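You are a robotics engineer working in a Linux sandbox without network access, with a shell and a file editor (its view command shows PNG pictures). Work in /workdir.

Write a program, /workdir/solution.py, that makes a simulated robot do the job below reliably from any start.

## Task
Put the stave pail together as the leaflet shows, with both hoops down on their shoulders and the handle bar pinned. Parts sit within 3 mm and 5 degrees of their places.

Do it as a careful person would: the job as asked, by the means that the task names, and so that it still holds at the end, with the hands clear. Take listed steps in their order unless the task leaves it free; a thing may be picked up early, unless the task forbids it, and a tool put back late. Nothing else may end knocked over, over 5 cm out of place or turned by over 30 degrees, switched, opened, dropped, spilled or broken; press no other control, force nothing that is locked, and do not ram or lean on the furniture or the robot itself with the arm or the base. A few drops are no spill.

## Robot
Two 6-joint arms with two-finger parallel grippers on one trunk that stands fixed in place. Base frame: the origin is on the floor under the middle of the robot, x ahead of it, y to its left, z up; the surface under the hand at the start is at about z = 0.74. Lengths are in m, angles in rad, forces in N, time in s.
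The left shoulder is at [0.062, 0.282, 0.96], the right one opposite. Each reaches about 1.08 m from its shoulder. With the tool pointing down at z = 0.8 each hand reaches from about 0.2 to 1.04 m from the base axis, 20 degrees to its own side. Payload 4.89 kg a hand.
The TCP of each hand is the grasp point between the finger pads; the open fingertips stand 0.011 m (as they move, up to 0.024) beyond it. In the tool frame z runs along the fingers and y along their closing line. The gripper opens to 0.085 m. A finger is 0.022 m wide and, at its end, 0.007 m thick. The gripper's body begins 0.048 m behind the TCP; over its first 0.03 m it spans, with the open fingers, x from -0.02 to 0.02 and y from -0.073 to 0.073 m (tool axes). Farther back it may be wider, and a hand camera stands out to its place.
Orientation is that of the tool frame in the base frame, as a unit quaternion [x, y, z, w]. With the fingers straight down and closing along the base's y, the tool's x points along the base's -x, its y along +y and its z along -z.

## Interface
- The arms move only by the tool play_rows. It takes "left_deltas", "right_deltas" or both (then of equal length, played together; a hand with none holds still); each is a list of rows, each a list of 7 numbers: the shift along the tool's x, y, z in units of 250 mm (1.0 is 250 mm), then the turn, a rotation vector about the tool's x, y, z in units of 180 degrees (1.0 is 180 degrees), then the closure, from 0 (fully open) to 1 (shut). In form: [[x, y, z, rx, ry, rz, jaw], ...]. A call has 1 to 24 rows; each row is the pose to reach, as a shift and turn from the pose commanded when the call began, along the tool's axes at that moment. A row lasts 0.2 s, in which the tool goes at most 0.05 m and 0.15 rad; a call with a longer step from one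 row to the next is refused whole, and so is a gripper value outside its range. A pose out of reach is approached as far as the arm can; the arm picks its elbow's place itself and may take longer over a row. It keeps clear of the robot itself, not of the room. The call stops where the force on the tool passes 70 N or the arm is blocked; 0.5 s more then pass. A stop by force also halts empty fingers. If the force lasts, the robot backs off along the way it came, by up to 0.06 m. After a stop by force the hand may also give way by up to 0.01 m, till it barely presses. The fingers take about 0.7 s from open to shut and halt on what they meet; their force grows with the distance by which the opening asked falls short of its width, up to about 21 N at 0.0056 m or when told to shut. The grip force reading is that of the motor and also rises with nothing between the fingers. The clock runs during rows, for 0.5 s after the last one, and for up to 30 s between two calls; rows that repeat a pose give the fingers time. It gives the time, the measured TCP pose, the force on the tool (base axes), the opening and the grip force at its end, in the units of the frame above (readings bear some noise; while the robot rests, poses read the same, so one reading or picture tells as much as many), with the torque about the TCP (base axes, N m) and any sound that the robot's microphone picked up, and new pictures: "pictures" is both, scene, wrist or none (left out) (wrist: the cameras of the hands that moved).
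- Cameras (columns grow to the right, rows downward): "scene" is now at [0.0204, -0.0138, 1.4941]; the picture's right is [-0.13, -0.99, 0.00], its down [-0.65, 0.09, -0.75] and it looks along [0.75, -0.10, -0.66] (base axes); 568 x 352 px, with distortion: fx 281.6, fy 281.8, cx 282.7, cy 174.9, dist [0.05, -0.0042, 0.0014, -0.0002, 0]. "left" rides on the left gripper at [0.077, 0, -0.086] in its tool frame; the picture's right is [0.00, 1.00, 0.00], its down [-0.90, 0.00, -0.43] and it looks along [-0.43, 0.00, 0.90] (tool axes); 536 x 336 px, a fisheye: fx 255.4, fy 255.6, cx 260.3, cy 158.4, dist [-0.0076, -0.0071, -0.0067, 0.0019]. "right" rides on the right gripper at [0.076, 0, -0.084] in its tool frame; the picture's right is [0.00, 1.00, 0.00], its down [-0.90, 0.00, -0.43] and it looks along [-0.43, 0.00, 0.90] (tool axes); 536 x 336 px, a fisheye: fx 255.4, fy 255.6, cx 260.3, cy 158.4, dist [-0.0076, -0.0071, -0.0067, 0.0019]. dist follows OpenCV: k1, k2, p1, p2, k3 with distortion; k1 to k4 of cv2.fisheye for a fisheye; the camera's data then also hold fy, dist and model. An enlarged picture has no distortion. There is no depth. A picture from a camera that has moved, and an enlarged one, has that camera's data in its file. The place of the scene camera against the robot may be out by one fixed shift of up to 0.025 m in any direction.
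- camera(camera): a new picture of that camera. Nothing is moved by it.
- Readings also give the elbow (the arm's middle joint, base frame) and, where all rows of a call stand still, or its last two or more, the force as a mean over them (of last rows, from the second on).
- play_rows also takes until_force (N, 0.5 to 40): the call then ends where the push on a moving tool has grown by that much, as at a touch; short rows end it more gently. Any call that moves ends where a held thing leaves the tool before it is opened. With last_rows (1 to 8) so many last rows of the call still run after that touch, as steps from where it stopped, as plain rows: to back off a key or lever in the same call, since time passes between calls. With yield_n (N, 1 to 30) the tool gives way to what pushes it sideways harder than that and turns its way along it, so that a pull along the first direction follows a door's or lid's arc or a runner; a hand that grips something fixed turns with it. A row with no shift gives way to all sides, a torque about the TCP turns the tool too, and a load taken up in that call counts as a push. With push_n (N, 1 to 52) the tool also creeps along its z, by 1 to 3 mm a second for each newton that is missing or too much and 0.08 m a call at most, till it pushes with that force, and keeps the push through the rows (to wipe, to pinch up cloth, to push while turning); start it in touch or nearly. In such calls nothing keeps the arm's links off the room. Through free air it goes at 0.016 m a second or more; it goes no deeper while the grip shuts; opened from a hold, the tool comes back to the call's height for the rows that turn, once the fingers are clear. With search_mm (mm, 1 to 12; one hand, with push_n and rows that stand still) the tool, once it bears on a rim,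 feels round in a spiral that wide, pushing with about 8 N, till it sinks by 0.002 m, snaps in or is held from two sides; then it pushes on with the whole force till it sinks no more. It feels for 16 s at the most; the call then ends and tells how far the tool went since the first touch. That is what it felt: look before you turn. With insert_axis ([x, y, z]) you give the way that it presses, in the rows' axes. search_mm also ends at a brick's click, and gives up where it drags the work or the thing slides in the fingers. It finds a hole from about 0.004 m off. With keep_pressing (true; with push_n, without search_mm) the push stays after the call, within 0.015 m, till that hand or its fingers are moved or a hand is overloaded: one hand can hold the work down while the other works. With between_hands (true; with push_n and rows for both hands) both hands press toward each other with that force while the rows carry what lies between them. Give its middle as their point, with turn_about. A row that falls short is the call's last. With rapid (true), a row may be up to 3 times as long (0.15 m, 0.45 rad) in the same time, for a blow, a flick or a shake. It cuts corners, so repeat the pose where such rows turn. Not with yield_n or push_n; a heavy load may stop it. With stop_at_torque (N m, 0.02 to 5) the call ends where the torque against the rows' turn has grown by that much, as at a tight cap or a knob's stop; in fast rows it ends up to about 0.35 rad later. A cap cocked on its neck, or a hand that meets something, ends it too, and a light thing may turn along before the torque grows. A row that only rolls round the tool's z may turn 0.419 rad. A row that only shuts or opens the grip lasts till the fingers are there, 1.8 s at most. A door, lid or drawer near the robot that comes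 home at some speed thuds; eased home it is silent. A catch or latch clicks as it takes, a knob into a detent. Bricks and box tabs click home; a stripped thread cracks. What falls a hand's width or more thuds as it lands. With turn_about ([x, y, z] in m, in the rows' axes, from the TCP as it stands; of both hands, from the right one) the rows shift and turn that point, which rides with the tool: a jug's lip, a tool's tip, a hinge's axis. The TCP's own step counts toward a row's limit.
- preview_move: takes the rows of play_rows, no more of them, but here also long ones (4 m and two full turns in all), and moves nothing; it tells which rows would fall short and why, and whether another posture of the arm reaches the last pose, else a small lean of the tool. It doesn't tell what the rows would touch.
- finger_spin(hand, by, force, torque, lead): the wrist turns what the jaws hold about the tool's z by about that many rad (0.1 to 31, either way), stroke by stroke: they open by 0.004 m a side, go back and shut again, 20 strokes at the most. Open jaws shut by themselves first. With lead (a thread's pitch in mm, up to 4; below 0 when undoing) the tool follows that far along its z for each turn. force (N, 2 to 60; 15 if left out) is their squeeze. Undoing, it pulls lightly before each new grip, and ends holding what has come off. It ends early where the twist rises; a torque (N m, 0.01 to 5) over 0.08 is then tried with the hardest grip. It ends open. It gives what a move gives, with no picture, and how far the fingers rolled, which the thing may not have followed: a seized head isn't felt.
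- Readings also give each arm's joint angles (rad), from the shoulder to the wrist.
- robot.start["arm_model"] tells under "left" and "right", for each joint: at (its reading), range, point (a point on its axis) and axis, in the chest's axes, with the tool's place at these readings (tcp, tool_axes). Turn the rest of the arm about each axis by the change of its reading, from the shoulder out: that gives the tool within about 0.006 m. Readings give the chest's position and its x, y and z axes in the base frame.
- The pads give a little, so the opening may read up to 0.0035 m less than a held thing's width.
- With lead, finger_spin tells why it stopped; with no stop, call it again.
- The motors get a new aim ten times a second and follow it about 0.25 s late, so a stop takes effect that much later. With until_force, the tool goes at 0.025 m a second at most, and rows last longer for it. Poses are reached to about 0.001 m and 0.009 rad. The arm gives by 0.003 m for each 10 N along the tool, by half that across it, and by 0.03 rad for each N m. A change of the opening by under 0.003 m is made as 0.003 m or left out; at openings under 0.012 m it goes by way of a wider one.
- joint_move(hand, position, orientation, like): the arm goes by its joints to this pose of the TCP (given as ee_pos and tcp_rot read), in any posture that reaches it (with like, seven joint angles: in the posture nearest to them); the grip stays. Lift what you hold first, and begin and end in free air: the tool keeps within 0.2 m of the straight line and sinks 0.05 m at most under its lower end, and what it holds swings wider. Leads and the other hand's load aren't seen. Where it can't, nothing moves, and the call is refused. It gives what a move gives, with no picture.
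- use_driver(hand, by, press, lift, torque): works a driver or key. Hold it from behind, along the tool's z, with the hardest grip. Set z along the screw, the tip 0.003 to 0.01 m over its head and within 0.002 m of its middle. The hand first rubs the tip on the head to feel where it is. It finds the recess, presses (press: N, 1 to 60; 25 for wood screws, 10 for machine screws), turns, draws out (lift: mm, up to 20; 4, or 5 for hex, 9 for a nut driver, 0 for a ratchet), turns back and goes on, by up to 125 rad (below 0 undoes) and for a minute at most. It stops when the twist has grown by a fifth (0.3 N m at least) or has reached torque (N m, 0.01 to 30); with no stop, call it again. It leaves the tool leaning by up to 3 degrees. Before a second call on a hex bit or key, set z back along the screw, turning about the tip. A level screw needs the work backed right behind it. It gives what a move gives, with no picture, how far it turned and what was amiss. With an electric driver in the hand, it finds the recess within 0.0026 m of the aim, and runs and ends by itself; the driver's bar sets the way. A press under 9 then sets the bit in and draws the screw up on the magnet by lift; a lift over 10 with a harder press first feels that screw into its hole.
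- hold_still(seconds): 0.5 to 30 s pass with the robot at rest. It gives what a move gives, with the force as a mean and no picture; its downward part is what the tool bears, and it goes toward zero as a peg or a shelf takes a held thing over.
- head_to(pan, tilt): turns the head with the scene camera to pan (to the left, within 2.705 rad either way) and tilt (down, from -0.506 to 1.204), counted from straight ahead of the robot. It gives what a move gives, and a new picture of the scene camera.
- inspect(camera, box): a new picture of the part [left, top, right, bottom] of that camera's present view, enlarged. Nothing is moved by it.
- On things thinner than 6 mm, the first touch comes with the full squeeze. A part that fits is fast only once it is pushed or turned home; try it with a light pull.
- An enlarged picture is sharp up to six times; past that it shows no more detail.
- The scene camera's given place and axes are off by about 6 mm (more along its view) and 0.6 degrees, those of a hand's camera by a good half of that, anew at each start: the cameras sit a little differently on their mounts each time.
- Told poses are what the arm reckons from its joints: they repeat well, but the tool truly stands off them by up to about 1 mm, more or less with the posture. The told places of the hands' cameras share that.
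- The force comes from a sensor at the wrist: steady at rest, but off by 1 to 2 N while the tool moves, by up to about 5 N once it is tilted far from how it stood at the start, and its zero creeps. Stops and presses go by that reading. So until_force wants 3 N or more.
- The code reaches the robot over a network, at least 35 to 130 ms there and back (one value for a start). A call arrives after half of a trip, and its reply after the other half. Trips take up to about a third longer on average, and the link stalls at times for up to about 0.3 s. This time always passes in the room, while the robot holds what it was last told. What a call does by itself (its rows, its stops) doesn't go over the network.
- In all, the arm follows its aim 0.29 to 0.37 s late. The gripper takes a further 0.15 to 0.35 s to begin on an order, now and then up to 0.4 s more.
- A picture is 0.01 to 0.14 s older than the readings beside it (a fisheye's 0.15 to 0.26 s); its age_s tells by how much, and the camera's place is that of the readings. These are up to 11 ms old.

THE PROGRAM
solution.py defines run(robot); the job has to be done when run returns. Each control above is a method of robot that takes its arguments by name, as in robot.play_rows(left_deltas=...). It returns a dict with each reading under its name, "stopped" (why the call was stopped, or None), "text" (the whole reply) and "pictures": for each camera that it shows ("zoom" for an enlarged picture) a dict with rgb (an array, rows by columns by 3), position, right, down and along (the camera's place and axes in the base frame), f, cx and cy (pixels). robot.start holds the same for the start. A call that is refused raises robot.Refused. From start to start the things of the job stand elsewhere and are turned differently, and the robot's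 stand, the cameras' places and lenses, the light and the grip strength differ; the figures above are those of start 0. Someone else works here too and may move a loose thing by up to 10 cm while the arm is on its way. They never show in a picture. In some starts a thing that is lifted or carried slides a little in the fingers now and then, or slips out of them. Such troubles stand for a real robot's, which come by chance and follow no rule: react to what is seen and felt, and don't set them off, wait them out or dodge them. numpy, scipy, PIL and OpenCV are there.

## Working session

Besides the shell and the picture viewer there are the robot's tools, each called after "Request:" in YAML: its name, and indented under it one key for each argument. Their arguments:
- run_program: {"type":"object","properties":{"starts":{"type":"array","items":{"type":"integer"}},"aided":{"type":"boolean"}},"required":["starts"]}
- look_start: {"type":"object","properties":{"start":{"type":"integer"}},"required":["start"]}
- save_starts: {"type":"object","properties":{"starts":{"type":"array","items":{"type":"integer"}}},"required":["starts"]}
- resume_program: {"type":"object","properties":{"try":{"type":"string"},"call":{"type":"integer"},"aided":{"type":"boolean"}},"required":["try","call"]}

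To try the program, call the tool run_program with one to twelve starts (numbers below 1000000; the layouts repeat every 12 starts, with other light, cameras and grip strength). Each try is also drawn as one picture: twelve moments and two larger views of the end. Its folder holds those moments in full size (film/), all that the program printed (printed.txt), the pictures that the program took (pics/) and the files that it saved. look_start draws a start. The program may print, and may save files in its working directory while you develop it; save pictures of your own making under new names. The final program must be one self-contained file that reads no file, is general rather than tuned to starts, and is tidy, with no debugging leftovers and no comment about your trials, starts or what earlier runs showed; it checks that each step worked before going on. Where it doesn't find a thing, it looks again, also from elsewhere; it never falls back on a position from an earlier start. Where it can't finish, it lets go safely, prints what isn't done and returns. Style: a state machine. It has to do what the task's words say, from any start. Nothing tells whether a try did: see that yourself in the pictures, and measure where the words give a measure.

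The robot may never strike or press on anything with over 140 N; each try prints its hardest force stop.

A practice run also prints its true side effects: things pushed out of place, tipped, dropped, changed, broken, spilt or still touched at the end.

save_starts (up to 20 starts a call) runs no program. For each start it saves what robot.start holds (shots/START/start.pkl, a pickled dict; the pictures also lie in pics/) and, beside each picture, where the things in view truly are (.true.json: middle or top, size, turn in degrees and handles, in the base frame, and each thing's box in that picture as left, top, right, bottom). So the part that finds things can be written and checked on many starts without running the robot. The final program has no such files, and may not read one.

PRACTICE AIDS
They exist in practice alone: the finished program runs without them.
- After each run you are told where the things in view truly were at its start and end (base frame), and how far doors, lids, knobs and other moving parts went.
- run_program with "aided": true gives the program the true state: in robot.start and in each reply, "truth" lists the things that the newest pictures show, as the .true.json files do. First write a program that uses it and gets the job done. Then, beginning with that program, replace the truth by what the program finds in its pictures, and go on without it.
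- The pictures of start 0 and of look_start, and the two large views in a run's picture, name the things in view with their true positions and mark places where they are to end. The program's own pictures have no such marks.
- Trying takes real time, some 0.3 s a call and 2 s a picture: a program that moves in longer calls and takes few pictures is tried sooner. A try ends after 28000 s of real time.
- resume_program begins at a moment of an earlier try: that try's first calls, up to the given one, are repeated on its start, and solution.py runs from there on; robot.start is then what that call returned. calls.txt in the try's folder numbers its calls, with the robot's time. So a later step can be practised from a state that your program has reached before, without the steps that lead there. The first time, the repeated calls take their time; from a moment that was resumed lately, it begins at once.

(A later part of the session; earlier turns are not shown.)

```bash
cd /workdir && sed -n 2875,3080p solution.py
```

```text
    def carry(self):
        arm = self.arm
        space = Space(self.world, [arm.load])
        plan = functools.partial(plan_seat, space, arm, arm.load.shape, inv(arm.grip), arm.width, self.seats())
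        seating = plan() or plan(slack=2 * MM)
        if not seating:
            raise Trouble(f"the {NAMES[arm.load.kind]} can't be fitted as it is held")
        self.slot, self.helper = seating.seat.name, seating.seat.helper
        self.way = inv(self.pail.place(self.slot)) @ seating.seat.way
        self.travel(arm, self.goal(0))
        self.measure_load(arm, with_pail=True)
        if np.dot(gap(arm.T, self.goal(0)), (1, 0.15)) > 8 * MM:
            return self.retry(f"the {NAMES[arm.load.kind]} has shifted in the hand")
        self.rig.slide(arm, self.goal(0), step=0.01)
        fittings = {"wide": self.lay_hoop, "narrow": self.lay_hoop, "bar": self.thread_bar, "pin": self.set_pin}
        return fittings.get(self.slot, self.set_stave)

    def goal(self, k):
        return self.arm.holding(self.pail.place(self.slot) @ self.way[k])

    def set_stave(self):
        """If the stave's foot catches, the next tries feel for the groove a little farther in and out."""
        aside = PROBES[self.catches] * self.pail.place(self.slot)[:3, 1]
        self.rig.feel(self.arm, shifted(self.goal(1), aside), shifted(self.goal(2), aside - 2 * MM * EZ), force=6)
        if self.is_down():
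            return self.let_go()
        self.catches += 1
        return self.retry("the stave is not down in the groove")

    def let_go(self, play=RELEASE):
        part = self.arm.load
        self.pail.parts[self.slot] = part
        self.release(self.arm, play)
        part.T = self.pail.place(self.slot) if self.slot not in ("bar", "pin") else part.T
        return self.inspect

    def inspect(self):
        """Check all that is fitted so far; the finished pail also with the arms out of the way."""
        pail = self.pail
        close = pail.points[::4] if "wide" in pail.parts else pail.landmarks("short")
        views = self.look(self.arm, close, pail.points)
        if "pin" in pail.parts:
            self.go_home()
            views += self.rig.zoom("scene", pail.points) + self.rig.zoom("scene", pail.parts["pin"].skin[::20])
        self.measure_pail(views)
        if len(pail.parts) > self.progress:
            self.progress, self.setbacks = len(pail.parts), 0
        for part in pail.parts.values():
            if part.score < FAINT and part.visible > 90:
                raise Trouble(f"a {NAMES[part.kind]} is not in its place")
        state = self.mendings < MENDINGS and self.mending()
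        self.mendings += bool(state)
        return state or self.choose

    def straighten(self):
        stave = self.pail.parts[self.slot]
        holds = plan_holds(self.world, self.rig.arms, stave, crown_grasps(stave.kind))
        if not holds:
            return self.choose
        self.arm = holds[0].arm
        self.make_room(self.arm)
        self.take_hold(holds[0])
        self.set_upright(self.arm)
        return self.let_go()

    def spread(self):
        """Under the hoops one long stave follows the other, so both are set upright together."""
        if not self.take_both(*[(self.pail.parts[slot], brace_grasps()) for slot in LONG_SLOTS]):
            return self.straighten
        for arm in self.rig.arms:
            self.set_upright(arm)
        for arm in self.rig.arms:
            self.release(arm)
        return self.inspect

    def lay_hoop(self):
        arm = self.arm
        if self.rig.feel(arm, self.goal(1), force=5):
            return self.retry("the hoop meets the long staves")
        self.measure_load(arm, with_pail=True)
        if self.rig.feel(arm, self.goal(1), self.goal(2), force=5) and arm.T[2, 3] > self.goal(2)[2, 3] + 2 * MM:
            return self.retry("the hoop meets the short staves")
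        return self.let_go(37 * MM)

    def press_hoop(self):
        """Press the high side of a hoop down with one fingertip; the other finger passes inside the pail."""
        pail, width = self.pail, 44 * MM
        radius, height = HOOPS[self.slot]
        normal = pail.parts[self.slot].T[:3, 2] * np.sign(pail.parts[self.slot].T[2, 2])
        tip = [0, radius - HOOP_WALL - APOTHEM - 0.8 * MM - width / 2, HOOP_Z[self.slot] + height - FLOOR]
        above = (STAVE_LENGTH["short"] + 0.03 - tip[2]) * EZ
        space = Space(self.world, [t for t in pail.members if t.kind != "long"])
        options, presses = [], both_ways(tip, -EZ, EY, width, 0)
        for arm, slot, press in itertools.product(self.rig.arms, FAR_SLOTS + NEAR_SLOTS, presses):
            T = pail.place(slot) @ press.T
            if arm.reaches([T, shifted(T, above)]) and space.hand_gap(T, width) > 5 * MM:
                options.append((strain(arm.joints(T)) + 100 * pail.place(slot)[:3, 1] @ normal, arm, slot, press))
        if not options:
            return self.choose
        _, arm, slot, press = min(options, key=lambda option: option[0])
        self.arm, arm.opening = arm, width
        self.make_room(arm)
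        self.travel(arm, shifted(pail.place(slot) @ press.T, above))
        self.measure_pail(self.look(arm, pail.points[::4], pail.points))
        T = pail.place(slot) @ press.T
        self.rig.feel(arm, shifted(T, above), T, force=8)
        self.rig.withdraw(arm, self.stand_off(arm, shifted(T, above), EZ, (0, 0.04, 0.08)))
        return self.inspect

    def thread_bar(self):
        arm = self.arm
        self.take_hold(self.helper)
        self.set_upright(self.helper.arm)
        self.rig.slide(arm, self.goal(1), step=0.01)
        self.measure_bar()
        start, end = (self.pail.bar_pose() @ self.way[k] for k in (1, 2))
        self.rig.slide(arm, arm.holding(start), step=0.005)
        if self.rig.feel(arm, arm.holding(end @ pose(-7 * MM * EX)), force=9 + 2 * self.retries):
            return self.retry("the handle bar sticks")
        return self.seat_bar

    def seat_bar(self):
        """Push the bar on till its head bears on the braced stave."""
        arm, helper, bar = self.arm, self.rig.other(self.arm), self.arm.load
        for force in (6, 12):
            self.rig.feel(arm, shifted(arm.T, 0.013 * bar.T[:3, 0]), force=force, step=1.2 * MM)
            self.measure_bar()
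            if self.pail.shortfall(bar) < 0.5 * MM:
                self.let_go()
                self.set_upright(helper)
                self.release(helper)
                return self.inspect
        return self.retry("the handle bar stops short")

    def slide_bar(self):
        """Push a bar home that has slid back. The staves would lean along with it, so the left one is braced."""
        bar, midway = self.pail.parts["bar"], [grasp for grasp in GRASPS["bar"] if not grasp.final]
        hands = self.take_both((self.pail.parts[0], brace_grasps()), (bar, midway))
        if not hands:
            return self.choose
        helper, arm = hands
        self.set_upright(helper)
        shift = (self.pail.shortfall(bar) + BAR_PLAY) * bar.T[:3, 0]
        self.rig.feel(arm, shifted(arm.T, shift), force=6, step=1.2 * MM)
        self.release(arm)
        self.release(helper)
        return self.inspect

    def set_pin(self):
        """If the tip misses the hole, the next tries feel for it along the line of sight, where sight is least sure."""
        arm = self.arm
        self.rig.slide(arm, self.goal(1), step=0.01)
        self.measure_load(arm, with_pail=True)
        aside = 0.8 * PROBES[self.catches] * unit((arm.load.middle - self.rig.lens(arm.side).pose[:3, 3]) * [1, 1, 0])
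        self.rig.slide(arm, shifted(self.goal(1), aside), step=0.005)
        self.rig.feel(arm, shifted(self.goal(2), aside - 1 * MM * EZ), force=5 + self.retries, step=0.003)
        self.measure_load(arm, with_pail=True)
        if self.is_down():
            return self.let_go()
        self.catches += 1
        return self.retry("the pin is not down in its hole")

    def recover(self):
        """Back out the way the hands came, let go of the pail, and put down what is still held."""
        members = self.pail.members if self.pail else []
        for arm in sorted(self.rig.arms, key=lambda arm: (arm.load is not None) + (arm.load in members)):
            if arm.load in members:
                self.release(arm)
            elif arm.trail:
                self.rig.withdraw(arm, *arm.trail[::-1])
        for arm in self.rig.arms:
            if arm.load and arm.width >= EMPTY:
                self.find_load(arm, self.look(arm, arm.load.skin[::20]))
                self.arm, self.after_parking = arm, self.survey
                return self.park
            if arm.load:
                self.world.things.remove(arm.load)
                arm.load = None
        return self.survey

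    def finish(self):
        self.go_home()
        return self.report()

    def abandon(self):
        """Lower what is held till it rests, let go and rise."""
        for arm in self.rig.arms:
            with contextlib.suppress(Trouble):
                if arm.load:
                    self.rig.feel(arm, shifted(arm.T, (self.world.table_z - arm.load.skin[:, 2].min()) * EZ))
                    self.rig.set_jaws(arm, arm.width + RELEASE)
                self.rig.feel(arm, shifted(arm.T, max(0.0, self.world.table_z + TALLEST - arm.T[2, 3]) * EZ), force=10)
        return self.report()

    def report(self):
        parts = self.pail.parts if self.pail else {}
        missing = [NAMES[kind] for kind, slots in STEPS for slot in slots if slot not in parts]
        askew = [NAMES[part.kind] for slot, part in parts.items() if self.pail.stray(slot) > ASKEW]
        if missing or askew:
            print(f"Not done. Not fitted: {', '.join(missing) or 'none'}. Askew: {', '.join(askew) or 'none'}.")
        else:
            print("The pail is together.")


def run(robot):
    Job(robot).run()
```

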